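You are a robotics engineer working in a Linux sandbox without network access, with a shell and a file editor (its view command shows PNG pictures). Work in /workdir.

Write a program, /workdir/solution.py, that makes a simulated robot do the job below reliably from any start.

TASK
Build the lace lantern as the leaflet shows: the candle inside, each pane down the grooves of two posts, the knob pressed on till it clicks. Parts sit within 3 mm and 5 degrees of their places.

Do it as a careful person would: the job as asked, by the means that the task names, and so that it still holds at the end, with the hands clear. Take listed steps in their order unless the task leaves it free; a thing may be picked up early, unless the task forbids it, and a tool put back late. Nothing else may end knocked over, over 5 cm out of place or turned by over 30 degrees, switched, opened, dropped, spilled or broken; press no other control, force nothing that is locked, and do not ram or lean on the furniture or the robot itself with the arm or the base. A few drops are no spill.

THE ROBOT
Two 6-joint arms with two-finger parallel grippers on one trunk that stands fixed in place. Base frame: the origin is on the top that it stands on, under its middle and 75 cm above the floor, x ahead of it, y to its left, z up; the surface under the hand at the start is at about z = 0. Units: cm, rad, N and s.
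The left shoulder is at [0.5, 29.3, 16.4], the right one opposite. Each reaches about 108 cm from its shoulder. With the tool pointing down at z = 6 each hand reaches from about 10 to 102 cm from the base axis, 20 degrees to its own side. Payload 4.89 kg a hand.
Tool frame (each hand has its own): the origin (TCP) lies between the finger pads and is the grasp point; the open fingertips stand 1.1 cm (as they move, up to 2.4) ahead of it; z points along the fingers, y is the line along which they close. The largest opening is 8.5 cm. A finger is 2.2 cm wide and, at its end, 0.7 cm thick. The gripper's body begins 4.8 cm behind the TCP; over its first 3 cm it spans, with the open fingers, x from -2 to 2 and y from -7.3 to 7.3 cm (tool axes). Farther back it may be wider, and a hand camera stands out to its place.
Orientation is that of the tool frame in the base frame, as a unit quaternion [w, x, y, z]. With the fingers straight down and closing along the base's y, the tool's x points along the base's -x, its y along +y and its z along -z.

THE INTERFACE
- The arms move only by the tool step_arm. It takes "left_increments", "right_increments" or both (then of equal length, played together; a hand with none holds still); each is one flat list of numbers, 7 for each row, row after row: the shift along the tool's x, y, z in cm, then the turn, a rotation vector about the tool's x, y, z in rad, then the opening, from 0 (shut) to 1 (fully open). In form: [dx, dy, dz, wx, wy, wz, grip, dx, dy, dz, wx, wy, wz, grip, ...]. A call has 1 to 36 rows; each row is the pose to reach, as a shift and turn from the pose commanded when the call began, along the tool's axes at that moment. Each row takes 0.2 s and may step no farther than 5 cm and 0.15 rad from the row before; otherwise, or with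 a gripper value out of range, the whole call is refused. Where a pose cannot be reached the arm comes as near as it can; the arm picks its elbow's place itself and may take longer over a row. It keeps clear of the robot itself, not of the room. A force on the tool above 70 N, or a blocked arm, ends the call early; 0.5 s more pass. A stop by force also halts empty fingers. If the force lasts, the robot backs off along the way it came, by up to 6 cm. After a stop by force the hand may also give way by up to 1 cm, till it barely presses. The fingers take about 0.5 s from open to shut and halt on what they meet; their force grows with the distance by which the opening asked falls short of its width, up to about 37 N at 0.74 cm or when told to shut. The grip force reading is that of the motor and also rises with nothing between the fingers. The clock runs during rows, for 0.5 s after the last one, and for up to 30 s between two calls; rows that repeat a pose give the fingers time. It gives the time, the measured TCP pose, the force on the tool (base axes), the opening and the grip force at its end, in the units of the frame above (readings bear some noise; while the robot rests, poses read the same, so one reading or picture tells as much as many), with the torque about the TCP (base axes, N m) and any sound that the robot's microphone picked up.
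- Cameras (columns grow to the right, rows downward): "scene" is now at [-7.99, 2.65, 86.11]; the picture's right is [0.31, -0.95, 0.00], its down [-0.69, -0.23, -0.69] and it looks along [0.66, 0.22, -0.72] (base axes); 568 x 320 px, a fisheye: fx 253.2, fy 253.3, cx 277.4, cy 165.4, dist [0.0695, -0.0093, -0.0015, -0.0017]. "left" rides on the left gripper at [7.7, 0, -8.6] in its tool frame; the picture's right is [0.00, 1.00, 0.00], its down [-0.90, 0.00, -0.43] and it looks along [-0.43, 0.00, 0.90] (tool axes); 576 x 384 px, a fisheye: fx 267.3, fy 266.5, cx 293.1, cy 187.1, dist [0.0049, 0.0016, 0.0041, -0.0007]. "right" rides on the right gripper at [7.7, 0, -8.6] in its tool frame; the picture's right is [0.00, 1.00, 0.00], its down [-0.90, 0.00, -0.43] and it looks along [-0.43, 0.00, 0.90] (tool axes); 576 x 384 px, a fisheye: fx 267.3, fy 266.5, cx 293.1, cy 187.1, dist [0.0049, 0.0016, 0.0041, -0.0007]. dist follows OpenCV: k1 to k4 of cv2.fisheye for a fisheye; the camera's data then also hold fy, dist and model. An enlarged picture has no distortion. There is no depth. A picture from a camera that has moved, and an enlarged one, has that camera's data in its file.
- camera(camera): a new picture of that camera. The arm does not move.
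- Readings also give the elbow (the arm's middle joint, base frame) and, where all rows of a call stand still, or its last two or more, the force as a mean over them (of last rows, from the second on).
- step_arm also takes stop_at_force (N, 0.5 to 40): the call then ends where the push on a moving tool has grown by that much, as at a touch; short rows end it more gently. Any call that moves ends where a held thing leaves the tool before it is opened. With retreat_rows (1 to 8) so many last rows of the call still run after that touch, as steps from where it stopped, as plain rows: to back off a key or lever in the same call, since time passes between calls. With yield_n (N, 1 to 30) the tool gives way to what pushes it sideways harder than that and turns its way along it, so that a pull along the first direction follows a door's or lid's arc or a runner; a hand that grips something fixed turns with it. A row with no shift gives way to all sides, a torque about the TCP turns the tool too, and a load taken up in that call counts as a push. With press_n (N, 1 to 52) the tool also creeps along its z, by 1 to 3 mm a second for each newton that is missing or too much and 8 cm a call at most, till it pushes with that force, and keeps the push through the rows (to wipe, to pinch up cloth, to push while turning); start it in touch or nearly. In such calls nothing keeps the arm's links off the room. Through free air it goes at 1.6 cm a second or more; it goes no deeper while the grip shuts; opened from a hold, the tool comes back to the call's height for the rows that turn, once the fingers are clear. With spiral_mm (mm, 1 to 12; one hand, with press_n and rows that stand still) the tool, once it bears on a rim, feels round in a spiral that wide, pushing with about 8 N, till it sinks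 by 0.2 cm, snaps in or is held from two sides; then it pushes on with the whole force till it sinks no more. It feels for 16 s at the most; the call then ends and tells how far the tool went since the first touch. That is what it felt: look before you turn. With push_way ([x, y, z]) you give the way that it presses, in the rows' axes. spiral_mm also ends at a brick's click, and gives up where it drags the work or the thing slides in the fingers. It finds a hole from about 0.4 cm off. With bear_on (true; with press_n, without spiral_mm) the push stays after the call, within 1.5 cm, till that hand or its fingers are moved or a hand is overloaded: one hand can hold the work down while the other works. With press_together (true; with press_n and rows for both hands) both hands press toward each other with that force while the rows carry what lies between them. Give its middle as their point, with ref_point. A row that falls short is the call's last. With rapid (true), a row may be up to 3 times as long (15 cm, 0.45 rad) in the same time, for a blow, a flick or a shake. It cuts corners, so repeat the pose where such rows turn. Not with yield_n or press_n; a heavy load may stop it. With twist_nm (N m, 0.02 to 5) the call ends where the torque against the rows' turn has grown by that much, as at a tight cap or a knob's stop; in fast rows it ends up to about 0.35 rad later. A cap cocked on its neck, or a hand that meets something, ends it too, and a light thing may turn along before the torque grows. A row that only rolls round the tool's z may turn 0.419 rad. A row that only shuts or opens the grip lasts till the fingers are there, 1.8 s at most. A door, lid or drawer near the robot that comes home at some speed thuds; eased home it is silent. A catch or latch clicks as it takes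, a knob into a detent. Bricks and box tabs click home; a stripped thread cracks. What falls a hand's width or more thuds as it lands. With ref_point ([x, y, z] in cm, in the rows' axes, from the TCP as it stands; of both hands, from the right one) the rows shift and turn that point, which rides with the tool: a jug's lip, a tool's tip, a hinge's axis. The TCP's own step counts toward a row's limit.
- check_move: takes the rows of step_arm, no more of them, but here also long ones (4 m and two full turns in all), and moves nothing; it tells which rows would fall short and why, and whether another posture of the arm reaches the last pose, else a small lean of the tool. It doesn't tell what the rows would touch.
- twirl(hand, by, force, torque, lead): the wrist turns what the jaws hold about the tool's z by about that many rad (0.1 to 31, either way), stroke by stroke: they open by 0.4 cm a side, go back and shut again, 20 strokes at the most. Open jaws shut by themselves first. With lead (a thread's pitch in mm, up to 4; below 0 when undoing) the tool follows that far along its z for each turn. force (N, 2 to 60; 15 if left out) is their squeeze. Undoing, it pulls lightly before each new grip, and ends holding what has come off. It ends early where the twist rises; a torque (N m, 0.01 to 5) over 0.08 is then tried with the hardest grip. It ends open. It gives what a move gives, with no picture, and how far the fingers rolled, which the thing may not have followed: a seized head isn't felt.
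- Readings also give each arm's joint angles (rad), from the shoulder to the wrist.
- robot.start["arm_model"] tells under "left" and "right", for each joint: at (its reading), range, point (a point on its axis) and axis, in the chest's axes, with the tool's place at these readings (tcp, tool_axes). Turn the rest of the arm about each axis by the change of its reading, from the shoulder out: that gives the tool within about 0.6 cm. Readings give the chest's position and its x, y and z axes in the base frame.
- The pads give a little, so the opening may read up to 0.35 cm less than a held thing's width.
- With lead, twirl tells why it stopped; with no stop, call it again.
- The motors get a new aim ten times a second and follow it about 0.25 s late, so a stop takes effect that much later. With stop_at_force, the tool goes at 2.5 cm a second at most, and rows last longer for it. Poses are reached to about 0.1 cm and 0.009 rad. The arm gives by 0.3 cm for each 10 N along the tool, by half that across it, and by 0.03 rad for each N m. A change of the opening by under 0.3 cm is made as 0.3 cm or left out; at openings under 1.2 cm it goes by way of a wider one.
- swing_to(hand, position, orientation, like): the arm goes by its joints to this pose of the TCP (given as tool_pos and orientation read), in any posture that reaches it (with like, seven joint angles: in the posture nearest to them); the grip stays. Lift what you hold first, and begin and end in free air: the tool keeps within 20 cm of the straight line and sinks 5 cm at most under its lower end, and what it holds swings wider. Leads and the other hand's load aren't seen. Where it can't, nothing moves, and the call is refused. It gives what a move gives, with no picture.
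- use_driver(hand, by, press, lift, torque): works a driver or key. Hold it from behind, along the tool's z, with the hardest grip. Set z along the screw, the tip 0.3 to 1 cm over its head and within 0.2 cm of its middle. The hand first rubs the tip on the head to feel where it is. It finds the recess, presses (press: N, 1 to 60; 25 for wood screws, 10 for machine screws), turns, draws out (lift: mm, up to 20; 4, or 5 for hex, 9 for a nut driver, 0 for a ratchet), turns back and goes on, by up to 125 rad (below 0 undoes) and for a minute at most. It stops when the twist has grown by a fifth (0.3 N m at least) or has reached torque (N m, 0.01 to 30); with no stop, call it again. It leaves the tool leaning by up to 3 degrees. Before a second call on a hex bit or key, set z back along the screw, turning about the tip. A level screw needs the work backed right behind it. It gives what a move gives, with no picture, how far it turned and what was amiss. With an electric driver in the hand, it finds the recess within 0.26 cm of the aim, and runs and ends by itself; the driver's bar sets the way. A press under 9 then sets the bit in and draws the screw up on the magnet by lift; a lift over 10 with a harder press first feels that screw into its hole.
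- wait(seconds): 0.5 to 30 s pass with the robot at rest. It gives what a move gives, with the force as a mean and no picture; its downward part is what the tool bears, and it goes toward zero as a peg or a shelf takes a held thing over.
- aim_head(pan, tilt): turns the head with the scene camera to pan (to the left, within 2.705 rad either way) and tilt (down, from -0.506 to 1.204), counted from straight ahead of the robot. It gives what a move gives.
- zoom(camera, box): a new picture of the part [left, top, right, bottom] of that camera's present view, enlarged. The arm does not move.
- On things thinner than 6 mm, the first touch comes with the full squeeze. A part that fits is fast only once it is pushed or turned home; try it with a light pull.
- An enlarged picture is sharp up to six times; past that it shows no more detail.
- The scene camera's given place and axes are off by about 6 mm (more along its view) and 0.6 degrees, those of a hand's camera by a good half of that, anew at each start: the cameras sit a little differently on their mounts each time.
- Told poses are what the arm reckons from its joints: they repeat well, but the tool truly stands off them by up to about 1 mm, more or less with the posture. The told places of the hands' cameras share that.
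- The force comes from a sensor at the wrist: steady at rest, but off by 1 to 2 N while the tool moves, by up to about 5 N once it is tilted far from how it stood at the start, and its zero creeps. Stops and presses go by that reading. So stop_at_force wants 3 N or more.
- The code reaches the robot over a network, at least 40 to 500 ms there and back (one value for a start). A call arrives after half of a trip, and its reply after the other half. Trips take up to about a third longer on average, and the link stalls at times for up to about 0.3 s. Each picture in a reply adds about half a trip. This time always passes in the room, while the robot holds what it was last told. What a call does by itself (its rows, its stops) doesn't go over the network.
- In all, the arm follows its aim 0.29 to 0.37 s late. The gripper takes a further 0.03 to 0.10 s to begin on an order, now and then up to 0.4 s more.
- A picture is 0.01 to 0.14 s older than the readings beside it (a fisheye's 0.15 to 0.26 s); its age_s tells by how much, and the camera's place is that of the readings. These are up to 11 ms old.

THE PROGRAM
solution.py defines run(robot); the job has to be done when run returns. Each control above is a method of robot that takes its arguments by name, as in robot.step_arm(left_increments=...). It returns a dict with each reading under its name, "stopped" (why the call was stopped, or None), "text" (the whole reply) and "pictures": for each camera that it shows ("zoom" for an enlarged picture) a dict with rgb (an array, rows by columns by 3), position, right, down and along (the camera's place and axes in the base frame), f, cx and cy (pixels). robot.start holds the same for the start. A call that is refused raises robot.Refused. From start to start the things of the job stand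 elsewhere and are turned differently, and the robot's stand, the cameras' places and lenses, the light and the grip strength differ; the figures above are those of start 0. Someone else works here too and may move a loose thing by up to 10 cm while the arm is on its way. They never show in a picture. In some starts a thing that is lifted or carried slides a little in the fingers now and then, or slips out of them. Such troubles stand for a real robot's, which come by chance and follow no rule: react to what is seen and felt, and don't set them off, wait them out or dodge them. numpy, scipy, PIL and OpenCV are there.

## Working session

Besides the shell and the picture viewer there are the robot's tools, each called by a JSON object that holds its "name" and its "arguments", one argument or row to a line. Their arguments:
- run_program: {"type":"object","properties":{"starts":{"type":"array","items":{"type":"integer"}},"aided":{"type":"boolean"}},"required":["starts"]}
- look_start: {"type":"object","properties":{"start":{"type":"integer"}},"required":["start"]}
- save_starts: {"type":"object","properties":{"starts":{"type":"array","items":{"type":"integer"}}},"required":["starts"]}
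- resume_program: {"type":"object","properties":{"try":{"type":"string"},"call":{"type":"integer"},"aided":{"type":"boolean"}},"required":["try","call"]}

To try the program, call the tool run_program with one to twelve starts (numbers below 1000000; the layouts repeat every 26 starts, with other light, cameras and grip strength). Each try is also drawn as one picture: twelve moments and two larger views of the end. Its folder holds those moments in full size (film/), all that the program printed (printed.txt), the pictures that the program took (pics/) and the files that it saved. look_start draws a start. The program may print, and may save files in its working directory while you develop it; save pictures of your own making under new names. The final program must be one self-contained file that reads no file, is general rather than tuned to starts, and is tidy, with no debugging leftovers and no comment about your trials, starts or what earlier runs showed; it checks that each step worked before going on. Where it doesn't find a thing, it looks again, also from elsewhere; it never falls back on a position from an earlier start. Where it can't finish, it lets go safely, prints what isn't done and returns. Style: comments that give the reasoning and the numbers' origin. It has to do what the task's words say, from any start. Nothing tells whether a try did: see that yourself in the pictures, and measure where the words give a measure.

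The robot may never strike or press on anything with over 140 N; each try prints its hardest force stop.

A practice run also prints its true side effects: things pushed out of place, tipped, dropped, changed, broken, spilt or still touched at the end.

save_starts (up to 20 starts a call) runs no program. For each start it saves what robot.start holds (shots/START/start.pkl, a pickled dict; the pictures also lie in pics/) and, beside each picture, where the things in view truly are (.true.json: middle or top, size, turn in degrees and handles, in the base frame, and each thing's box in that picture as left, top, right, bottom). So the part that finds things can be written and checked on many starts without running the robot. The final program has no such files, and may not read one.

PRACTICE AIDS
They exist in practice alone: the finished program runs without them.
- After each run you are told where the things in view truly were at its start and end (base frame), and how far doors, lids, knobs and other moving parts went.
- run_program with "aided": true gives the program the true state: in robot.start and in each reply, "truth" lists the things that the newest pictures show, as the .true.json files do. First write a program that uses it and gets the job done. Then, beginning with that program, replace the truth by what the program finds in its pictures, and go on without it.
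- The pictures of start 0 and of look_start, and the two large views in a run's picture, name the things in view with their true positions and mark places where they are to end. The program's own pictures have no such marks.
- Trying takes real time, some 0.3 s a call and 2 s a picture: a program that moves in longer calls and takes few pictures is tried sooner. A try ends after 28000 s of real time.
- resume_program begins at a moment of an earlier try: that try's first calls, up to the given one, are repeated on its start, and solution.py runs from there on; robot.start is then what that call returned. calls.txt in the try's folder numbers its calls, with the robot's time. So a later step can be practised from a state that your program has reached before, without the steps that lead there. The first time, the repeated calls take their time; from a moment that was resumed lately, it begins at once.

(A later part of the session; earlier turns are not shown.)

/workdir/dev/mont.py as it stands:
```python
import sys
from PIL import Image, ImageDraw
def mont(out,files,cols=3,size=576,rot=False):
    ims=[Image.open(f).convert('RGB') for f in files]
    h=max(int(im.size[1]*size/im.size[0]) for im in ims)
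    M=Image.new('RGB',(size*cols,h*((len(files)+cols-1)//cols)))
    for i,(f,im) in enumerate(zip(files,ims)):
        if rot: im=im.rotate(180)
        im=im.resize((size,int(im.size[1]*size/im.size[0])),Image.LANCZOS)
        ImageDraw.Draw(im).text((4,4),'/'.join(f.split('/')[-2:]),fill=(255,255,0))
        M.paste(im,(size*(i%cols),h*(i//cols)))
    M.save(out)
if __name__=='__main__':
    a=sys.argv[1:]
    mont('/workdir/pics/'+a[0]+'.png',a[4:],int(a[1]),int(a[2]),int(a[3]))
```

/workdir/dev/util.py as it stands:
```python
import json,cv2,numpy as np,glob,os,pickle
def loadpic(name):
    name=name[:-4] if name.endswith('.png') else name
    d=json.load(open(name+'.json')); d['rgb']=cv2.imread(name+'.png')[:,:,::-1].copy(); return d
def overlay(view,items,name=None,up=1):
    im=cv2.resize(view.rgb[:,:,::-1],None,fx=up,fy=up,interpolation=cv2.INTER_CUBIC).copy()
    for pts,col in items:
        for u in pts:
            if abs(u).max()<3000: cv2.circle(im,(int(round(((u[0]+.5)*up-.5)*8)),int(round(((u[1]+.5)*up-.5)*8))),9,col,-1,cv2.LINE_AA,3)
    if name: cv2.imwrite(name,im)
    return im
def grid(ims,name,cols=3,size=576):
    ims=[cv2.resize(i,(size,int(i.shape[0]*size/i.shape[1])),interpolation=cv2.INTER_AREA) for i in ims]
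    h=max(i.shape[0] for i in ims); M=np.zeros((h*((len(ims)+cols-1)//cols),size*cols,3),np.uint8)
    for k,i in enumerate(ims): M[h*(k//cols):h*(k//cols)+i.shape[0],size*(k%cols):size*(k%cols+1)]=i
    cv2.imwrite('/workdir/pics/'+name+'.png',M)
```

```bash
cd /workdir/dev; cat p8_job.py p9_debug.py
```

```text
# --------------------------------------------------------------------------
# The job
# --------------------------------------------------------------------------

class Step:
    """One picture of the leaflet: how its parts are taken and where they go.

    pinch: the point between the pads, in the part's frame; bite: how far the fingertips reach past it;
    width: the part's width there; gap: the fingers' room on each side when open;
    rise: the lift that frees it from its store; hover: the height over its seat at which it is lined up;
    seats: for each slot, the poses in the base's frame that count as the same."""

    def __init__(self, kind, pinches, bite, width, gap, rise, hover, seats):
        self.kind, self.width, self.rise, self.hover, self.seats = kind, width, rise, hover, seats
        self.opening = min(width + 2 * gap, FULL_OPENING)
        self.reach = fingertip(width) - bite
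        self.grasps = [(lean, pinch @ fingers_down((0, 0, 0), 0, lean) @ pose((0, 0, -self.reach)))
                       for pinch in pinches for lean in (0, -0.25, 0.25, -0.5, 0.5, -0.8, 0.8)]
        # Drawn back by this much, the fingertips are 1.5 cm over the part's top.
        self.back = kind.height - pinches[0][2, 3] + bite + 1.5


def turns(count, T=np.eye(4)):
    return [level(0, 0, 0, 2 * np.pi * index / count) @ T for index in range(count)]


CUP_SEAT = 1.65
CANDLE_SEAT = 2.4
STEPS = [
    Step(CUP, turns(12, pose((0, 0, 1.35))), 0.55, 4.8, 1.2, 3.0, 1.5, [turns(12, pose((0, 0, CUP_SEAT)))]),
    Step(CANDLE, turns(12, pose((0, 0, 3.4))), 1.2, 3.8, 1.2, 3.0, 2.3, [turns(12, pose((0, 0, CANDLE_SEAT)))]),
    Step(POST, turns(4, pose((0, 0, 11.8))), 1.8, 1.8, 0.9, 4.0, 2.5,
         [[T] for T in turns(4, pose((-PITCH, -PITCH, 0.7)))]),
    Step(PANE, turns(2, pose((0, 0, 10.3))), 1.8, 0.3, 0.95, 5.0, 13.7,
         [[T, T @ level(0, 0, 0, np.pi)] for T in turns(4, pose((0, -PITCH, BASE_TOP)))]),
    Step(FRAME, [T @ flip for T in turns(4, pose((0, PITCH, 0.72))) for flip in turns(2)], 0.5, 2.6, 1.1, 3.0, 2.2,
         [turns(4, pose((0, 0, POST_TOP)))]),
    Step(ROOF, turns(8, pose((0, 0, 5.2))), 0.8, 2.6, 1.2, 3.0, 2.0, [turns(4, pose((0, 0, 14.5)))]),
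    Step(KNOB, turns(12, pose((0, 0, 2.0))), 1.2, 2.75, 1.2, 3.0, 2.0, [turns(12, pose((0, 0, 20.5)))]),
]
FAR = 7.0       # the first look at a part is from this much farther back, to take in its surroundings
ABOVE = 2.5     # and the first look at the lantern from this much above the hover


class Plan:
    def __init__(self, step, arm, piece, grasp, slot, seat, path):
        self.step, self.arm, self.piece, self.grasp = step, arm, piece, grasp
        self.slot, self.seat, self.path = slot, seat, path


class Job:
    def __init__(self, robot):
        self.room = Room(robot)
        self.builders, self.last_arm = self.room.arms, None

    # ---- planning

    def loose(self, step):
        return [piece for piece in self.room.all(step.kind) if piece.slot is None]

    def free_seats(self, step):
        taken, base = {piece.slot for piece in self.room.all(step.kind)}, self.room.all(BASE)[0]
        return [(slot, base.T @ T) for slot, poses in enumerate(step.seats) if slot not in taken for T in poses]

    def plans(self, step, arms, seats, hover, extra=()):
        """Ways to take one of the step's parts to one of the seats, the easiest first."""
        options = []
        for arm in arms:
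            for piece in self.loose(step):
                blocks = self.room.obstacles(arm, [piece], partner=False)
                at_seat = Clearance(arm.linkage, blocks, [step.width, step.opening], 0.08)
                at_store = Clearance(arm.linkage, blocks + list(extra), [step.width, step.opening], 0.08)
                rated = {}
                for lean, grasp in step.grasps:
                    T = piece.T @ grasp
                    cost, pick = at_store.rating([T @ pose((0, 0, -step.back - FAR)), T @ pose((0, 0, -step.back)),
                                                  T, shifted(T, step.rise * UP)])
                    for slot, seat in seats if pick is not None else []:
                        T = seat @ grasp
                        key = tuple(np.rint(100 * T).ravel())
                        if key not in rated:
                            rated[key] = at_seat.rating([shifted(T, z * UP) for z in (hover + ABOVE, hover / 2, 0)])
                        put_cost, put = rated[key]
                        if put is not None:
                            # Leaning hands hold less surely; turning the wrist and changing arms take time.
                            effort = abs(put[0, 5] - pick[0, 5]) + np.abs(pick[0] - arm.q) @ (1, 1, 1, 0, 0, 1)
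                            total = cost + put_cost + 16 * abs(lean) + 0.3 * effort + 4 * (arm is not self.last_arm)
                            options.append((total, arm, piece, grasp, slot, seat, blocks, pick, put))
        options.sort(key=lambda option: option[0])
        for _, arm, piece, grasp, slot, seat, blocks, pick, put in options[:40]:
            load = carry(inverse(grasp), piece.kind.points)
            legs = Clearance(arm.linkage, blocks, [step.width], TRAVEL_MARGIN, load).route(pick[-1], put[0], 15)
            if legs:
                yield Plan(step, arm, piece, grasp, slot, seat, np.vstack([pick, *legs, put]))

    def plan(self, step, arms):
        return next(self.plans(step, arms, self.free_seats(step), step.hover), None)

    def rehearse(self):
        """Plans the whole build. Returns the plans, and the steps for which there is none."""
        before = [(piece, piece.T, piece.slot) for piece in self.room.pieces]
        plans, awkward, last_arm = [], [], self.last_arm
        for step in STEPS:
            for _ in self.loose(step):
                plan = self.plan(step, self.builders)
                (plans if plan else awkward).append(plan or step)
                piece = plan.piece if plan else self.loose(step)[0]
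                piece.slot, piece.T = (plan.slot, plan.seat) if plan else self.free_seats(step)[0]
                self.last_arm = plan.arm if plan else self.last_arm
        for piece, T, slot in before:
            piece.T, piece.slot = T, slot
        self.last_arm = last_arm
        return plans, awkward

    def finished_lantern(self):
        T = self.room.all(BASE)[0].T
        return [block((-6.5, -6.5, 0), (6.5, 6.5, 16.5), T), block((-3, -3, 0), (3, 3, 24), T)]

    def relay_plan(self, step):
        """A plan that sets a part down on bare table where a building arm can take it upright."""
        room, piece = self.room, self.loose(step)[0]
        home, radius = piece.T, np.linalg.norm(piece.kind.points[:, :2], axis=1).max()
        bare = cv2.blur((room.wood > 0).astype(np.float32), (int(2 * (radius + 1) / CELL),) * 2) > 0.93
        spots = TABLE[::5, ::5][(bare & room.area())[::5, ::5]]
        fixtures = [b for other in room.others([piece]) for b in other.blocks()] + MAST[:2]
        gaps = Boxes(fixtures + [arm.linkage.foot for arm in room.arms]).distances(spots + 2 * UP).min(1) - radius
        costs = 3 * np.maximum(6 - gaps, 0) + 0.2 * np.linalg.norm(spots - (home + room.all(BASE)[0].T)[:3, 3] / 2, axis=1)
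        for spot in spots[np.argsort(costs)][np.sort(costs) < costs.min() + 14][:40]:
            piece.T = level(*spot, yaw_of(home))
            onward = next(self.plans(step, self.builders, self.free_seats(step), step.hover, self.finished_lantern()), None)
            piece.T = home
            if onward and tilt_of(onward.grasp) > np.pi - 0.1:
                seats = [(None, level(*spot, yaw_of(home)) @ T) for T in turns(12)]
                plan = next(self.plans(step, room.arms, seats, 1.5), None)
                if plan:
                    return plan
        return None

    # ---- looking closely

    def inspect(self, arm, pieces, reach):
        """Measures pieces at rest with a hand's camera. If they have gone, finds them anew."""
        room = self.room
        view = arm.camera.enlarge(points_of(pieces), reach + 0.5)
        turn = min(reach / 10, 0.15) if pieces[0].kind.period else 0
        fit = locate(pieces, view, pieces[0].T, (reach, reach, 0, 0, 0, turn), room.others(pieces),
                     (0, 0, 0.1, 0, 0, 0))
        if fit < 0.55 and not room.convincing(pieces, view, fit):
            room.refind(room.group(pieces[0]), arm)
            raise Trouble(f"the {pieces[0].kind.name} isn't where it was")
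        return view

    def face(self, post, view):
        """Turns a post's pose by the quarters that bring its grooves where the picture shows them."""
        first, fits = post.T, []
        for T in turns(4):
            post.T = first @ T
            fits.append((locate([post], view, post.T, (0.1, 0.1, 0, 0, 0, 0), self.room.others([post]),
                                (0, 0, 0, 0, 0, 0.03)), post.T))
        post.T = max(fits, key=lambda fit: fit[0])[1]

    def sight(self, plan, reach):
        """Measures the lantern and the part in the hand in one picture, so that the camera's errors cancel."""
        room, arm, piece = self.room, plan.arm, plan.piece
        lantern = room.lantern()
        view = arm.camera.enlarge(points_of(lantern + [piece]), 1.0)
        # Between the pads a part can slide and swing, but it stays flat against them.
        pinch = arm.T @ pose((0, 0, plan.step.reach))
        held = follow_up([piece], view, pinch, (0.05, 0.05, 0.05, 0.004, 0.004, 0.01), (0.4, 0, 0.9, 0, 0.12, 0), lantern,
                         (0, 0.1, 0, 0.02, 0, 0.05))
        if held < 0.35:
            raise Trouble(f"the {piece.kind.name} doesn't show in the hand")
        arm.hold = inverse(arm.T) @ piece.T
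        fit = follow_up(lantern, view, lantern[0].T, (0.08, 0.08, 0, 0, 0, 0.004), (reach, reach, 0, 0, 0, reach / 20),
                        room.others(lantern))
        if fit < 0.35:
            raise Trouble("the lantern isn't where it was")

    # ---- handling

    def fetch(self, plan, replan):
        """Takes up a part. `replan` chooses the grasp again once the part has been seen from near by."""
        room, arm, step = self.room, plan.arm, plan.step
        room.make_way(arm.partner, plan.path)
        arm.opening = step.opening
        room.travel(arm, plan.piece.T @ plan.grasp @ pose((0, 0, -step.back - FAR)))
        group = room.group(plan.piece)
        view = self.inspect(arm, group, 2.0)
        room.lay_flat(group)
        for post in (piece for piece in group if piece.kind is POST):
            self.face(post, view)
        plan = replan(arm)
        if plan is None:
            raise Trouble(f"the {step.kind.name} needs another plan")
        piece = plan.piece
        room.make_way(arm.partner, plan.path)
        room.travel(arm, piece.T @ plan.grasp @ pose((0, 0, -step.back)))
        self.inspect(arm, [piece], 0.6)

        T = piece.T @ plan.grasp
        arm.go(T @ pose((0, 0, -step.back + 1)))
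        if arm.feel(T, 8, 0.5):
            arm.go(T @ pose((0, 0, -step.back)))
            raise Trouble(f"the fingers met something on their way to the {step.kind.name}")
        arm.grip(0.0)
        # The pads give by up to 0.35 cm.
        if not step.width - min(0.45, 0.7 * step.width) < arm.width < step.width + 0.3:
            arm.grip(step.opening)
            arm.go(T @ pose((0, 0, -step.back)))
            raise Trouble(f"the fingers missed the {step.kind.name}")
        arm.load, arm.hold, arm.held_width = piece, inverse(plan.grasp), arm.width
        piece.holder = None
        arm.go(shifted(arm.aim, step.rise * UP), 0.8)
        return plan

    def release(self, plan):
        arm = plan.arm
        arm.load = None
        arm.grip(plan.step.opening)
        arm.go(arm.aim @ pose((0, 0, -plan.step.back - 1)), 1.2)

    def set_down(self, plan):
        arm = plan.arm
        self.room.travel(arm, shifted(plan.seat, (1.5 + ABOVE) * UP) @ inverse(arm.hold))
        arm.feel(shifted(plan.seat, -0.5 * UP) @ inverse(arm.hold), 4, 0.25)
        self.release(plan)
        Room.lay_flat([plan.piece])

    def build_in(self, plan):
        room, arm, step, piece = self.room, plan.arm, plan.step, plan.piece
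        base = room.all(BASE)[0]
        seat = inverse(base.T) @ plan.seat

        def over(height):
            return shifted(base.T @ seat, height * UP) @ inverse(arm.hold)

        room.travel(arm, over(step.hover + ABOVE))
        self.sight(plan, 1.0)
        for attempt in range(4):
            arm.go(over(step.hover), 0.8)
            self.sight(plan, 0.3)
            arm.go(over(step.hover - 0.3), 0.5)
            touched = arm.feel(over(max(step.hover - 2.5, 0) or -0.4), 6, 0.2)
            if not touched and step.hover > 2.5:
                touched = arm.feel(over(0.7), 8, 0.45) or arm.feel(over(-0.4), 6, 0.2)
            proud = piece.T[2, 3] - seat[2, 3]
            print(f"   touched {touched} proud {proud:.2f} off {(inverse(base.T @ seat) @ piece.T)[:2, 3].round(2)} force {arm.force}")
            if step.kind is KNOB:
                arm.feel(over(-1.2), 32, 0.08)
                print(f"   pressed {piece.T[2, 3] - seat[2, 3]:.2f}", arm.reply["text"])
                break
            if proud < 0.3:
                break
            arm.go(over(step.hover), 0.5)
        self.release(plan)
        piece.T, piece.slot = base.T @ seat, plan.slot
        view = arm.camera.enlarge(points_of(room.lantern()), 1.0)
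        locate(room.lantern(), view, base.T, (0.3, 0.3, 0, 0, 0, 0.02), room.others(room.lantern()))
        locate([piece], view, piece.T, (0.3, 0.3, 0, 0, 0, 0), room.others([piece]), (0, 0, 0.3, 0.03, 0.03, 0.05))
        piece.T = base.T @ seat

    # ---- the whole

    def ready(self, arm, piece):
        """Calibrates a camera before its first use."""
        if not arm.camera.calibrated:
            self.room.calibrate(arm, self.room.lantern() if arm in self.builders else [piece])
        self.last_arm = arm

    def relay(self, step):
        plan = self.relay_plan(step)
        if plan is None:
            raise Stuck(f"no arm can bring the {step.kind.name} to the lantern")
        self.ready(plan.arm, plan.piece)
        seats = [(None, plan.seat @ T) for T in turns(12)]
        self.set_down(self.fetch(plan, lambda arm: next(self.plans(step, [arm], seats, 1.5), None)))

    def place(self, step):
        plan = self.plan(step, self.builders)
        if plan is None:
            return self.relay(step)
        if not plan.arm.camera.calibrated:
            return self.ready(plan.arm, plan.piece)
        self.last_arm = plan.arm
        self.build_in(self.fetch(plan, lambda arm: self.plan(step, [arm])))

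    def persist(self, action, step):
        for attempt in range(5):
            try:
                return action(step)
            except Trouble as trouble:
                print(f"Trying again: {trouble}.")
                if any(arm.load for arm in self.room.arms):
                    raise Stuck(str(trouble))
        raise Stuck(f"five tries at the {step.kind.name} failed")

    def prepare(self):
        """An arm whose shoulder would sweep through the lantern doesn't build. It hands over what the
        other can't reach, and stands aside while it still can."""
        room = self.room
        middle = room.all(BASE)[0].T[:2, 3]
        self.builders = [arm for arm in room.arms if np.linalg.norm(middle - arm.linkage.root[:2]) > SHOULDER_SWEEP + 10.5]
        plans, awkward = self.rehearse()
        for step in awkward:
            self.persist(self.relay, step)
        plans = self.rehearse()[0] if awkward else plans
        for arm in room.arms:
            if arm not in self.builders:
                room.make_way(arm, np.vstack([plan.path for plan in plans]), self.finished_lantern())

    def run(self):
        self.room.survey()
        self.prepare()
        self.build()

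    def build(self):
        for step in STEPS:
            while self.loose(step):
                self.persist(self.place, step)


def run(robot):
    job = Job(robot)
    try:
        job.run()
        print("The lantern is built.")
    except (Stuck, Trouble) as reason:
        print(f"Not done: {reason}.")


# ---- DEBUG
import time as _time, traceback as _tb, pickle as _pk
np.set_printoptions(precision=2, suppress=True, linewidth=170)
_S = {"n": 0, "clock": 0, "t0": _time.time(), "calls": 0, "pics": 0}
def _fmt(T): return f"[{T[0,3]:.2f} {T[1,3]:.2f} {T[2,3]:.2f} yaw {np.degrees(yaw_of(T)):.1f} tilt {np.degrees(min(tilt_of(T),np.pi-tilt_of(T))):.1f}]"
_print = print
def _log(*a):
    with open("log.txt", "a") as f: _print(f"{_S['clock']:6.1f} c{_S['calls']}", *a, file=f)
def print(*a):
    _log(*a)
    if not str(a[0]).startswith(" "): _print(*a)
_locate = locate
def locate(pieces, view, frame, reach, others=(), slack=None):
    before = pieces[0].T
    fit = _locate(pieces, view, frame, reach, others, slack)
    d = inverse(frame) @ pieces[0].T @ inverse(before) @ frame
    if reach[0] > 0.11 or reach[0] == 0:
        _S["n"] += 1
        col = coloured(pieces, view, [p for p in others if p not in pieces])
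        _log(f"  loc#{_S['n']} p{_S['pics']} {pieces[0].kind.name}x{len(pieces)} fit {fit:.2f} col {col:.2f} d {d[:3,3]} {1000*turn_of(d).round(3)} -> {_fmt(pieces[0].T)}")
        im = view.rgb[:, :, ::-1].copy()
        for m, p in zip(matches_of(pieces, view, 3, screens_of(others)), pieces):
            for u, w in zip(m.pixels, m.misfit(p.T, 1.5)[1]):
                cv2.circle(im, (int(u[0] * 8), int(u[1] * 8)), 10, (0, 255, 0) if w > 0.3 else (0, 0, 255), -1, cv2.LINE_AA, 3)
        cv2.imwrite(f"L{_S['n']:03d}.jpg", im)
    else:
        _log(f"  face {np.degrees(yaw_of(pieces[0].T)):.0f} {fit:.2f}")
    return fit
def _wrap(cls, name, show):
    inner = getattr(cls, name)
    def outer(self, *a, **k):
        _log(name, show(self, *a, **k))
        return inner(self, *a, **k)
    setattr(cls, name, outer)
_wrap(Job, "fetch", lambda s, p, r: f"{p.step.kind.name} {p.arm.name} {_fmt(p.piece.T @ p.grasp)}")
_wrap(Job, "build_in", lambda s, p: f"{p.step.kind.name} {p.arm.name} slot {p.slot} width {p.arm.width} {_fmt(p.seat @ p.grasp)}")
_wrap(Job, "set_down", lambda s, p: f"{p.step.kind.name} {_fmt(p.seat)}")
_wrap(Room, "scan", lambda s, c: f"{c.name} missing {[g[0].kind.name for g in s.missing]}")
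_wrap(Room, "calibrate", lambda s, a, p: a.name)
_cal = Room.calibrate
def _c(self, arm, pieces):
    _cal(self, arm, pieces); _log("mount", arm.camera.mount[:3, 3], 1000 * turn_of(arm.camera.mount), _fmt(pieces[0].T))
Room.calibrate = _c
_go = Arm.go
def _g(self, T, pace=2.0):
    _go(self, T, pace); off = inverse(self.T) @ T
    if self.load: _log(f"  go left {off[:3,3]} {1000 * turn_of(off)} w {self.width} f {self.force}")
Arm.go = _g
class _Spy:
    def __init__(self, robot): self._r = robot; self.start = robot.start; self.Refused = robot.Refused
    def __getattr__(self, name):
        f = getattr(self._r, name)
        def g(**k):
            r = f(**k); _S["calls"] += 1; _S["clock"] = r.get("clock", _S["clock"]); _S["pics"] += len(r.get("pictures") or {})
            if r.get("stopped") and "as much as was asked" not in r["stopped"]: _log("  STOP", r["stopped"])
            if name == "check_move" and "fall short" in r["text"]: _log("  CHECK", r["text"][:300])
            extra = {a: b for a, b in r.items() if a == "heard" or "out of reach" in a}
            if extra: _log("  EXTRA", extra)
            return r
        return g
class _P(_pk.Pickler):
    def persistent_id(self, o):
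        if isinstance(o, _Spy): return ("robot",)
        if isinstance(o, Kind): return ("kind", o.name)
        if isinstance(o, Step): return ("step", o.kind.name)
        if isinstance(o, type) and globals().get(o.__name__) is o and o.__module__ == Job.__module__: return ("cls", o.__name__)
        if isinstance(o, np.ndarray) and o.ndim == 3 and o.shape[2] == 3 and o.size > 1e5: return ("img",)
class _U(_pk.Unpickler):
    def persistent_load(self, p):
        if p[0] == "kind": return next(k for k in globals().values() if isinstance(k, Kind) and k.name == p[1])
        if p[0] == "step": return next(k for k in STEPS if k.kind.name == p[1])
        return self.robot if p[0] == "robot" else None if p[0] == "img" else globals()[p[1]]
_place = Job.place
def _pl(self, step):
    with open(f"state_{_S['calls']}.pkl", "wb") as f: _P(f).dump(self)
    _log(f"STATE {step.kind.name}")
    return _place(self, step)
Job.place = _pl
_run = run
def run(robot):
    try:
        if robot.start["clock"] > 0:
            name, call = open("/workdir/dev/resume.txt").read().split()
            u = _U(open(f"/workdir/runs/{name}/state_{call}.pkl", "rb")); u.robot = _Spy(robot); _S["calls"] = int(call)
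            job = u.load()
            Job.run = lambda self: job.build()
            Job.__init__ = lambda self, robot: self.__dict__.update(job.__dict__)
        _run(_Spy(robot))
    except Exception: print(_tb.format_exc())
    print("END real", round(_time.time() - _S["t0"]), "cpu", round(_time.process_time()), "pics", _S["pics"])
```

```bash
cd /workdir; ls; ls runs | tail -20; ls runs/018_start5 | head -20; cat dev/L.sh dev/ed.py; cat dev/lib.py | head -60; cat dev/truth.py | head -40
```

```text
dev
pics
runs
shots
solution.py
start0
008_start2
009_start2
010_start2
011_start0
012_start0
012_start2
013_start0
014_start0
015_start0
015_start2
015_start3
015_start4
016_start3
017_start3
018_start10
018_start2
018_start3
018_start5
018_start7
018_start9
L001.jpg
L002.jpg
L003.jpg
L004.jpg
L005.jpg
L006.jpg
L007.jpg
L008.jpg
L009.jpg
L010.jpg
L011.jpg
L012.jpg
L013.jpg
L014.jpg
L015.jpg
L016.jpg
L017.jpg
L018.jpg
L019.jpg
L020.jpg
#!/bin/bash
# L.sh run cols size n n n
d=$(ls -d /workdir/runs/$1*); c=$2; s=$3; shift 3
python3 /workdir/dev/mont.py m1 $c $s 0 $(for n in "$@"; do printf "$d/L%03d.jpg " $n; done)
def sub(f, a, b):
    f='/workdir/dev/'+f; s=open(f).read(); assert s.count(a)==1, (f,a,s.count(a)); open(f,'w').write(s.replace(a,b))
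def cut(f, a, b, new):
    """replace from marker a up to (not including) marker b"""
    f='/workdir/dev/'+f; s=open(f).read(); assert s.count(a)==1,(f,a,s.count(a)); i=s.index(a); j=s.index(b,i+1) if b else len(s); open(f,'w').write(s[:i]+new+s[j:])
import os
for _p in ('p1_geom','p2_view','p3_parts','p4_reach','p5_find','p6_arm','p7_room','p8_job'):
    if os.path.exists(f'/workdir/dev/{_p}.py'): exec(compile(open(f'/workdir/dev/{_p}.py').read(),_p,'exec'))
from truth import things,start
from util import *
import time
np.set_printoptions(precision=3,suppress=True,linewidth=170)
NAMES={'lantern base':BASE,'candle cup':CUP,'flameless candle':CANDLE,'corner post':POST,'lace pane':PANE,'top frame':FRAME,'lantern roof':ROOF,'roof knob':KNOB,'leaflet':LEAFLET,'pane rack':RACK,'post board':BOARD}
def true_pieces(T):
    P=[Piece(NAMES[t['name']],level(*t['centre'][:2],t['foot_top_z'][0],np.radians(t['yaw']))) for t in T if t['name'] in NAMES]
    for h,k in ((RACK,PANE),(BOARD,POST)):
        parts=[p for p in P if p.kind is k]
        if not any(p.kind is h for p in P): P.append(Piece(h,level(*np.mean([p.T[:2,3] for p in parts],0),0,yaw_of(parts[0].T))))
        for p in parts: p.holder=[q for q in P if q.kind is h][0]
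    return P
import json,glob,pickle,numpy as np
def things(s):
    out=[]
    for f in sorted(glob.glob(f'/workdir/shots/{s}/pics/*.true.json')):
        for t in json.load(open(f))['things']:
            if not any(t['name']==o['name'] and np.allclose(t['centre'],o['centre'],atol=.3) for o in out): out.append(t)
    return out
def start(s): return pickle.load(open(f'/workdir/shots/{s}/start.pkl','rb'))
if __name__=='__main__':
    import collections
    names=collections.Counter()
    for s in range(26):
        T=things(s); c=collections.Counter(t['name'] for t in T); names.update(c)
        miss=[n for n,k in (('lantern base',1),('candle cup',1),('flameless candle',1),('corner post',4),('lace pane',4),('top frame',1),('lantern roof',1),('roof knob',1),('leaflet',1),('pane rack',1)) if c[n]!=k]
        r=[t for t in T if t['name']=='pane rack']; off=[]
        if r:
            a=np.radians(r[0]['yaw']); R=np.array([[np.cos(a),np.sin(a)],[-np.sin(a),np.cos(a)]])
            off=sorted([tuple(np.round(R@(np.array(t['centre'][:2])-r[0]['centre'][:2]),1)[::-1].tolist()) for t in T if t['name']=='lace pane'])
        S=start(s)
        print(s,miss,off,S['left_joint angles'][0],S['right_joint angles'][0],S['left_joint angles'][4:6],S['right_joint angles'][4:6],S['arm_model']['left']['point'][0],S['chest position'])
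    print(names)
```

```bash
cd /workdir; ls runs/018_start9/ | grep -v "^L" | head -30; grep -n "STOP\|EXTRA\|Trying\|touched" runs/018_start2/log.txt | cut -c1-170 | tail -22
```

```text
calls.txt
film
film.png
log.txt
pics
printed.txt
solution.py
state_109.pkl
state_129.pkl
state_149.pkl
state_171.pkl
state_193.pkl
state_21.pkl
state_215.pkl
state_237.pkl
state_251.pkl
state_293.pkl
state_313.pkl
state_33.pkl
state_333.pkl
state_65.pkl
state_89.pkl
38:  64.3 c48    touched True proud 0.00 off [0.01 0.  ] force [0.3 0.2 0.6]
57: 107.0 c72    touched True proud 0.01 off [-0.01  0.02] force [-0.1  0.2  1.1]
92: 142.0 c92    touched True proud 0.09 off [-0.01 -0.01] force [-0.4  0.2  0.9]
123: 176.5 c112    touched True proud 0.16 off [ 0.01 -0.01] force [-0.1 -0.1  1.1]
150: 208.8 c132    touched True proud 0.10 off [-0.02  0.  ] force [ 0.3 -0.1  1. ]
173: 244.9 c152    touched True proud 0.02 off [ 0.03 -0.05] force [ 0.  -0.5  1. ]
192: 284.8 c174    touched True proud -0.01 off [ 0.15 -0.05] force [-0.3  1.7  1.1]
211: 324.9 c196    touched True proud 0.06 off [-0.    0.03] force [-0.2  0.2  1.4]
230: 364.7 c218    touched True proud 0.07 off [-0.04  0.02] force [0.1 0.3 1.2]
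249: 406.0 c240    touched True proud 0.03 off [0.06 0.04] force [ 0.6 -0.2  1.1]
258: 429.1 c255   STOP stopped in row 17 (right hand): the held thing left the tool; the commanded pose is now the measured one
259: 429.1 c255 Trying again: the right arm stopped short (stopped in row 17 (right hand): the held thing left the tool; the commanded pose is now the measured one).
```

View /workdir/runs/018_start9/film.png

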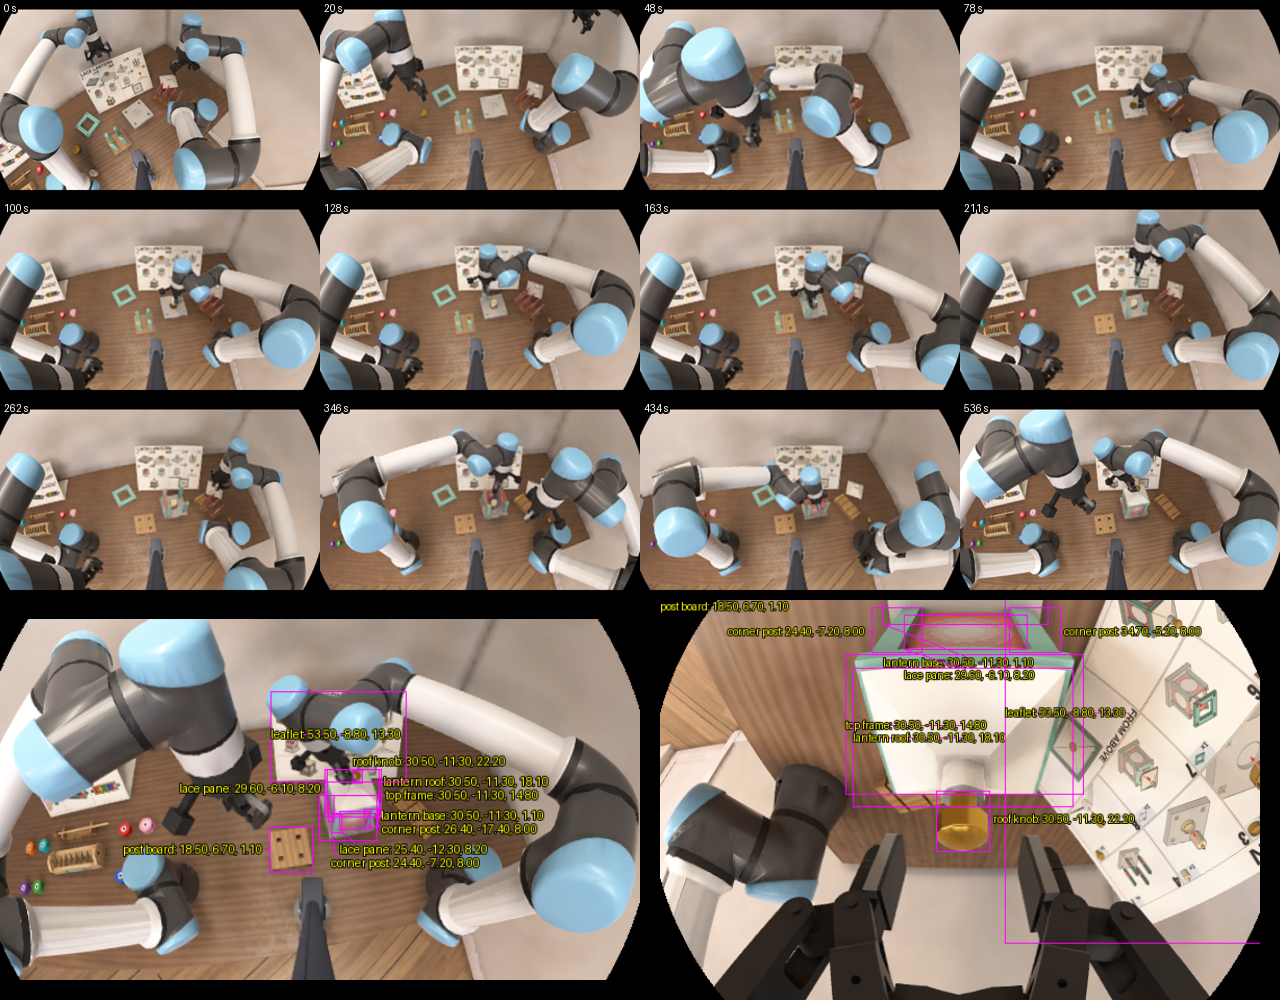

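```bash
cd /workdir; sed -n 250,260p runs/018_start2/log.txt | cut -c1-200; sed -n 246,258p runs/018_start2/calls.txt | cut -c1-200; echo; tail -14 runs/018_start5/log.txt | cut -c1-200; tail -8 runs/018_start5/calls.txt | cut -c1-200
```

```text
 409.6 c243   loc#135 p68 basex11 fit 0.63 col 0.44 d [ 0.    0.01 -0.  ] [0. 0. 1.] -> [30.50 -11.33 0.00 yaw 11.3 tilt 0.0]
 409.6 c243   loc#136 p68 panex1 fit 0.84 col 0.83 d [0.   0.   0.04] [-0.  2.  1.] -> [31.52 -16.43 2.24 yaw 11.4 tilt 0.1]
 409.6 c243 STATE frame
 409.6 c243 fetch frame right [39.42 5.98 2.57 yaw -167.0 tilt 0.0]
 414.8 c246   loc#137 p69 framex1 fit 0.82 col 0.94 d [ 1.08 -0.36  0.05] [0. 0. 5.] -> [39.39 10.94 0.05 yaw 13.3 tilt 0.0]
 417.5 c249   loc#138 p70 framex1 fit 0.81 col 0.92 d [-0.02  0.04  0.05] [0. 0. 0.] -> [39.36 10.98 0.05 yaw 13.3 tilt 0.0]
 424.5 c253   go left [ 0.03  0.03 -0.02] [-1.03  1.98 -2.3 ] w 2.59 f [ 0.1 -0.5 -0.8]
 424.5 c253 build_in frame right slot 0 width 2.59 [31.52 -16.43 16.77 yaw -168.7 tilt 0.0]
 429.1 c255   STOP stopped in row 17 (right hand): the held thing left the tool; the commanded pose is now the measured one
 429.1 c255 Trying again: the right arm stopped short (stopped in row 17 (right hand): the held thing left the tool; the commanded pose is now the measured one).
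 429.1 c255 Not done: the right arm stopped short (stopped in row 17 (right hand): the held thing left the tool; the commanded pose is now the measured one).
246 415.1 s zoom
247 415.8 s check_move
248 417.5 s step_arm
249 417.9 s zoom
250 419.5 s step_arm
251 421.1 s step_arm
252 422.5 s step_arm
253 424.5 s step_arm
254 424.9 s check_move
255 429.1 s step_arm

  31.9 c31 STATE cup
  31.9 c31 fetch cup right [11.51 20.24 2.90 yaw 150.0 tilt 0.0]
  40.2 c36   loc#17 p19 cupx1 fit 0.72 col 0.89 d [-0.13 -0.4   0.08] [0. 0. 0.] -> [11.38 19.84 0.08 yaw 0.0 tilt 0.0]
  42.2 c39   loc#18 p20 cupx1 fit 0.61 col 0.88 d [ 0.06 -0.02  0.05] [0. 0. 0.] -> [11.44 19.82 0.05 yaw 0.0 tilt 0.0]
  48.5 c43   go left [ 0.02  0.02 -0.01] [ 1.24 -0.33  4.23] w 4.72 f [-0.1  0.1 -0.6]
  48.5 c43 build_in cup right slot 0 width 4.72 [33.92 -14.80 4.55 yaw 100.7 tilt 0.0]
  55.0 c46   loc#19 p21 cupx1 fit 0.66 col 0.94 d [-0.02 -0.06 -0.01] [-0. -1. -0.] -> [33.79 -14.82 5.67 yaw -49.1 tilt 0.1]
  55.0 c46   loc#20 p21 cupx1 fit 0.66 col 0.94 d [-0.01 -0.    0.01] [-1. -3.  0.] -> [33.79 -14.84 5.66 yaw -49.1 tilt 0.1]
  55.0 c46   loc#21 p21 basex1 fit 0.70 col 0.80 d [ 0.01 -0.04  0.  ] [-0.  0.  0.] -> [33.94 -14.83 0.00 yaw 10.7 tilt 0.0]
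  55.0 c46   loc#22 p21 basex1 fit 0.71 col 0.80 d [-0.04 -0.    0.  ] [-0. -0.  1.] -> [33.90 -14.84 0.00 yaw 10.8 tilt 0.0]
  57.2 c47   STOP stopped in row 5 (right hand): the held thing left the tool; the commanded pose is now the measured one
  57.2 c47 Trying again: the right arm stopped short (stopped in row 5 (right hand): the held thing left the tool; the commanded pose is now the measured one).
  57.2 c47 Not done: the right arm stopped short (stopped in row 5 (right hand): the held thing left the tool; the commanded pose is now the measured one).
  57.2 c47 END real 41 cpu 7 pics 21
40 43.6 s step_arm
41 44.9 s step_arm
42 46.7 s step_arm
43 48.5 s step_arm
44 48.6 s check_move
45 55.0 s step_arm
46 55.1 s zoom
47 57.2 s step_arm
```

```bash
cd /workdir; grep -n "touched\|build_in\|EXTRA\|STOP" runs/018_start9/log.txt | cut -c1-150; sed -n '/c25[0-9]/,/c293/p' runs/018_start9/log.txt | grep -v "basex" | cut -c1-170 | head -50
```

```text
27:  49.8 c45 build_in cup right slot 0 width 4.77 [30.68 -11.60 4.50 yaw 100.5 tilt 14.3]
38:  59.5 c52    touched True proud 0.43 off [0.06 0.05] force [-0.9  0.8 -0.1]
46:  65.7 c57    touched True proud 0.36 off [0.03 0.02] force [-0.4  0.9  0.9]
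54:  72.4 c62    touched True proud 0.02 off [0.04 0.04] force [-0.5  1.   1.1]
61:  91.1 c77   EXTRA {'right hand out of reach, approached as far as the arm can': "row 10 (row 10: the arm would meet the robot's body; short by 0.6
63:  94.0 c79 build_in candle right slot 0 width 3.76 [30.60 -11.25 6.84 yaw 100.5 tilt 0.0]
74: 107.2 c86    touched True proud -0.15 off [0.06 0.08] force [-0.5  0.4  0.8]
98: 124.0 c99 build_in post right slot 2 width 1.79 [34.79 -5.20 13.09 yaw 100.5 tilt 0.0]
109: 133.7 c106    touched True proud 0.08 off [-0.02 -0.01] force [-0.5  0.7  1.3]
129: 150.0 c119 build_in post right slot 3 width 1.79 [24.51 -7.04 13.09 yaw 100.5 tilt 0.0]
140: 159.3 c126    touched True proud 0.11 off [-0.03 -0.02] force [-0.6  0.8  1.1]
156: 175.2 c139 build_in post right slot 0 width 1.79 [26.42 -17.34 13.09 yaw 100.6 tilt 0.0]
167: 188.0 c146    touched True proud 0.10 off [-0.01  0.04] force [-0.3  1.   1.1]
179: 204.3 c159 build_in post right slot 1 width 1.79 [36.73 -15.40 13.09 yaw -79.4 tilt 0.0]
190: 221.0 c168    touched True proud 0.11 off [ 0.01 -0.04] force [-0.3  0.3  1. ]
198: 236.6 c181 build_in pane right slot 2 width 0.29 [29.71 -6.06 13.08 yaw 10.5 tilt 0.0]
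209: 255.3 c190    touched True proud 0.06 off [-0.03 -0.06] force [-0.8  0.8  0.9]
217: 271.2 c203 build_in pane right slot 1 width 0.29 [35.67 -10.26 13.08 yaw -79.4 tilt 0.0]
228: 289.5 c212    touched True proud 0.09 off [-0.06 -0.  ] force [-0.3  0.5  1.2]
236: 307.7 c225 build_in pane right slot 0 width 0.29 [31.53 -16.32 13.08 yaw -169.5 tilt 0.0]
247: 325.1 c234    touched True proud 0.00 off [-0.06 -0.04] force [-0.3  0.6  0.2]
262: 365.1 c263 build_in pane left slot 3 width 0.29 [25.33 -12.01 13.07 yaw 101.2 tilt 14.3]
273: 381.4 c271    touched True proud 1.43 off [ 0.12 -0.01] force [-0.5  0.8  1.1]
281: 398.8 c277    touched True proud 1.44 off [ 0.09 -0.02] force [-0.4  0.4  0.9]
289: 416.1 c283    touched True proud 1.34 off [0.09 0.01] force [-0.5  2.4  1.6]
297: 433.6 c289    touched True proud 1.32 off [0.15 0.02] force [-0.6  0.9  1.3]
299: 440.6 c291   EXTRA {'heard': 'thud'}
307: 453.8 c303 build_in frame left slot 0 width 2.59 [25.30 -12.19 16.77 yaw 101.1 tilt 0.0]
318: 465.7 c310    touched True proud -0.06 off [-0.   -0.02] force [-0.1  0.7  0.5]
326: 480.8 c323 build_in roof left slot 0 width 2.56 [30.08 -10.98 21.20 yaw 146.1 tilt 14.3]
337: 492.4 c330    touched True proud 0.03 off [-0.05  0.04] force [-0.5  0.7  1.3]
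345: 516.5 c347 build_in knob right slot 0 width 2.75 [30.32 -10.67 23.50 yaw 101.1 tilt 28.6]
356: 527.5 c354    touched True proud 0.30 off [0.04 0.02] force [ 0.  -0.1  1. ]
357: 532.0 c355   EXTRA {'heard': 'snap'}
 348.0 c251 mount [0.31 0.09 0.42] [-0.54 -2.44 -2.56] [30.46 -11.15 0.00 yaw 11.2 tilt 0.0]
 348.0 c251 STATE pane
 348.0 c251 fetch pane left [23.99 -37.32 11.47 yaw 122.5 tilt 14.3]
 355.9 c256   loc#134 p70 pane rackx2 fit 0.70 col 0.89 d [ 0.12  0.05 -0.06] [ 0.  0. 11.] -> [29.65 -33.73 -0.06 yaw 123.1 tilt 0.0]
 357.9 c259   loc#135 p71 panex1 fit 0.68 col 0.89 d [-0.02  0.01 -0.05] [0. 0. 1.] -> [24.01 -37.44 0.55 yaw 123.2 tilt 0.0]
 365.1 c263   go left [-0.04  0.05 -0.01] [ 1.27  0.06 -2.25] w 0.29 f [-0.1  0.2 -0.4]
 365.1 c263 build_in pane left slot 3 width 0.29 [25.33 -12.01 13.07 yaw 101.2 tilt 14.3]
 369.0 c266   loc#136 p72 panex1 fit 0.44 col 0.45 d [0.01 0.02 0.  ] [ 6. -0. -9.] -> [25.28 -12.13 18.29 yaw 101.9 tilt 0.8]
 369.0 c266   loc#137 p72 panex1 fit 0.52 col 0.57 d [ 0.25 -0.   -0.02] [ 1. 14.  2.] -> [25.19 -11.74 18.24 yaw 101.7 tilt 1.0]
 371.3 c267   go left [ 0.   -0.07 -0.06] [-4.24 -1.83  1.55] w 0.29 f [-0.2  0.4  0.4]
 371.3 c268   loc#140 p73 panex1 fit 0.50 col 0.51 d [-0.02  0.01 -0.01] [ 2. -0.  3.] -> [25.26 -12.15 15.86 yaw 101.0 tilt 0.4]
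 371.3 c268   loc#141 p73 panex1 fit 0.54 col 0.61 d [ 0.28 -0.   -0.29] [  3. -34.   2.] -> [25.23 -12.16 16.06 yaw 100.8 tilt 1.9]
 372.9 c269   go left [-0.02 -0.02 -0.06] [-6.19 -1.77 -0.19] w 0.29 f [-0.2  0.1  0. ]
 381.4 c271    touched True proud 1.43 off [ 0.12 -0.01] force [-0.5  0.8  1.1]
 387.4 c272   go left [-0.04  0.01  0.06] [-1.56  7.35 -2.05] w 0.29 f [ 0.2 -0.2 -0.7]
 388.5 c273   go left [-0.04  0.01  0.05] [-1.56  7.35 -2.05] w 0.29 f [0.  0.1 0. ]
 388.5 c274   loc#144 p74 panex1 fit 0.50 col 0.65 d [-0.   -0.01 -0.  ] [-0.  1. -1.] -> [25.28 -12.17 15.94 yaw 101.0 tilt 0.4]
 388.5 c274   loc#145 p74 panex1 fit 0.54 col 0.66 d [ 0.24  0.   -0.08] [ -2. -13.  -1.] -> [25.28 -12.04 15.95 yaw 101.0 tilt 1.1]
 390.2 c275   go left [-0.05  0.    0.03] [-0.86  6.74  0.31] w 0.29 f [-0.6  0.3  0.1]
 398.8 c277    touched True proud 1.44 off [ 0.09 -0.02] force [-0.4  0.4  0.9]
 404.8 c278   go left [-0.06  0.   -0.01] [ 1.62 -3.11  1.22] w 0.29 f [-0.4  0.6 -0.7]
 405.9 c279   go left [-0.06  0.   -0.02] [ 1.62 -3.11  1.22] w 0.29 f [-0.6  0.6 -0.6]
 405.9 c280   loc#148 p75 panex1 fit 0.47 col 0.65 d [-0.02  0.02 -0.  ] [ 0. -1.  1.] -> [25.31 -12.07 15.87 yaw 101.0 tilt 0.1]
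 405.9 c280   loc#149 p75 panex1 fit 0.54 col 0.44 d [ 0.18 -0.    0.12] [-2. -6. -1.] -> [25.31 -11.99 15.71 yaw 101.1 tilt 0.3]
 407.6 c281   go left [-0.   -0.07 -0.  ] [3.07 4.56 0.8 ] w 0.29 f [-0.3  0.2 -0.2]
 416.1 c283    touched True proud 1.34 off [0.09 0.01] force [-0.5  2.4  1.6]
 422.1 c284   go left [-0.03  0.03  0.01] [-6.31 -0.55  1.99] w 0.29 f [ 0.   0.2 -0.9]
 423.2 c285   go left [-0.01  0.01 -0.01] [ 3.13  1.61 -0.77] w 0.29 f [-0.4  0.3 -0.7]
 423.2 c286   loc#152 p76 panex1 fit 0.53 col 0.50 d [-0.02 -0.   -0.01] [-0.  2. -0.] -> [25.32 -12.15 15.91 yaw 101.0 tilt 0.2]
 423.2 c286   loc#153 p76 panex1 fit 0.55 col 0.49 d [ 0.06  0.   -0.24] [ 1. -7.  1.] -> [25.31 -12.10 16.12 yaw 100.9 tilt 0.4]
 424.9 c287   go left [-0.    0.    0.01] [ 3.37 -0.51  0.47] w 0.29 f [-0.5  0.6 -0.3]
 433.6 c289    touched True proud 1.32 off [0.15 0.02] force [-0.6  0.9  1.3]
 439.5 c290   go left [-0.01  0.01  0.05] [1.58 3.55 0.72] w 0.29 f [-0.4  0.4 -0.7]
 440.6 c291   EXTRA {'heard': 'thud'}
```

```bash
cd /workdir; ls runs/018_start9/film; sed -n 270,272p runs/018_start9/calls.txt; dev/L.sh 018_start9 2 620 135 140 141 156
```

```text
00_0s.png
01_20s.png
02_48s.png
03_78s.png
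04_100s.png
05_128s.png
06_163s.png
07_211s.png
08_262s.png
09_346s.png
10_434s.png
11_536s.png
270 375.9 s step_arm
271 381.4 s step_arm
272 387.4 s step_arm
```

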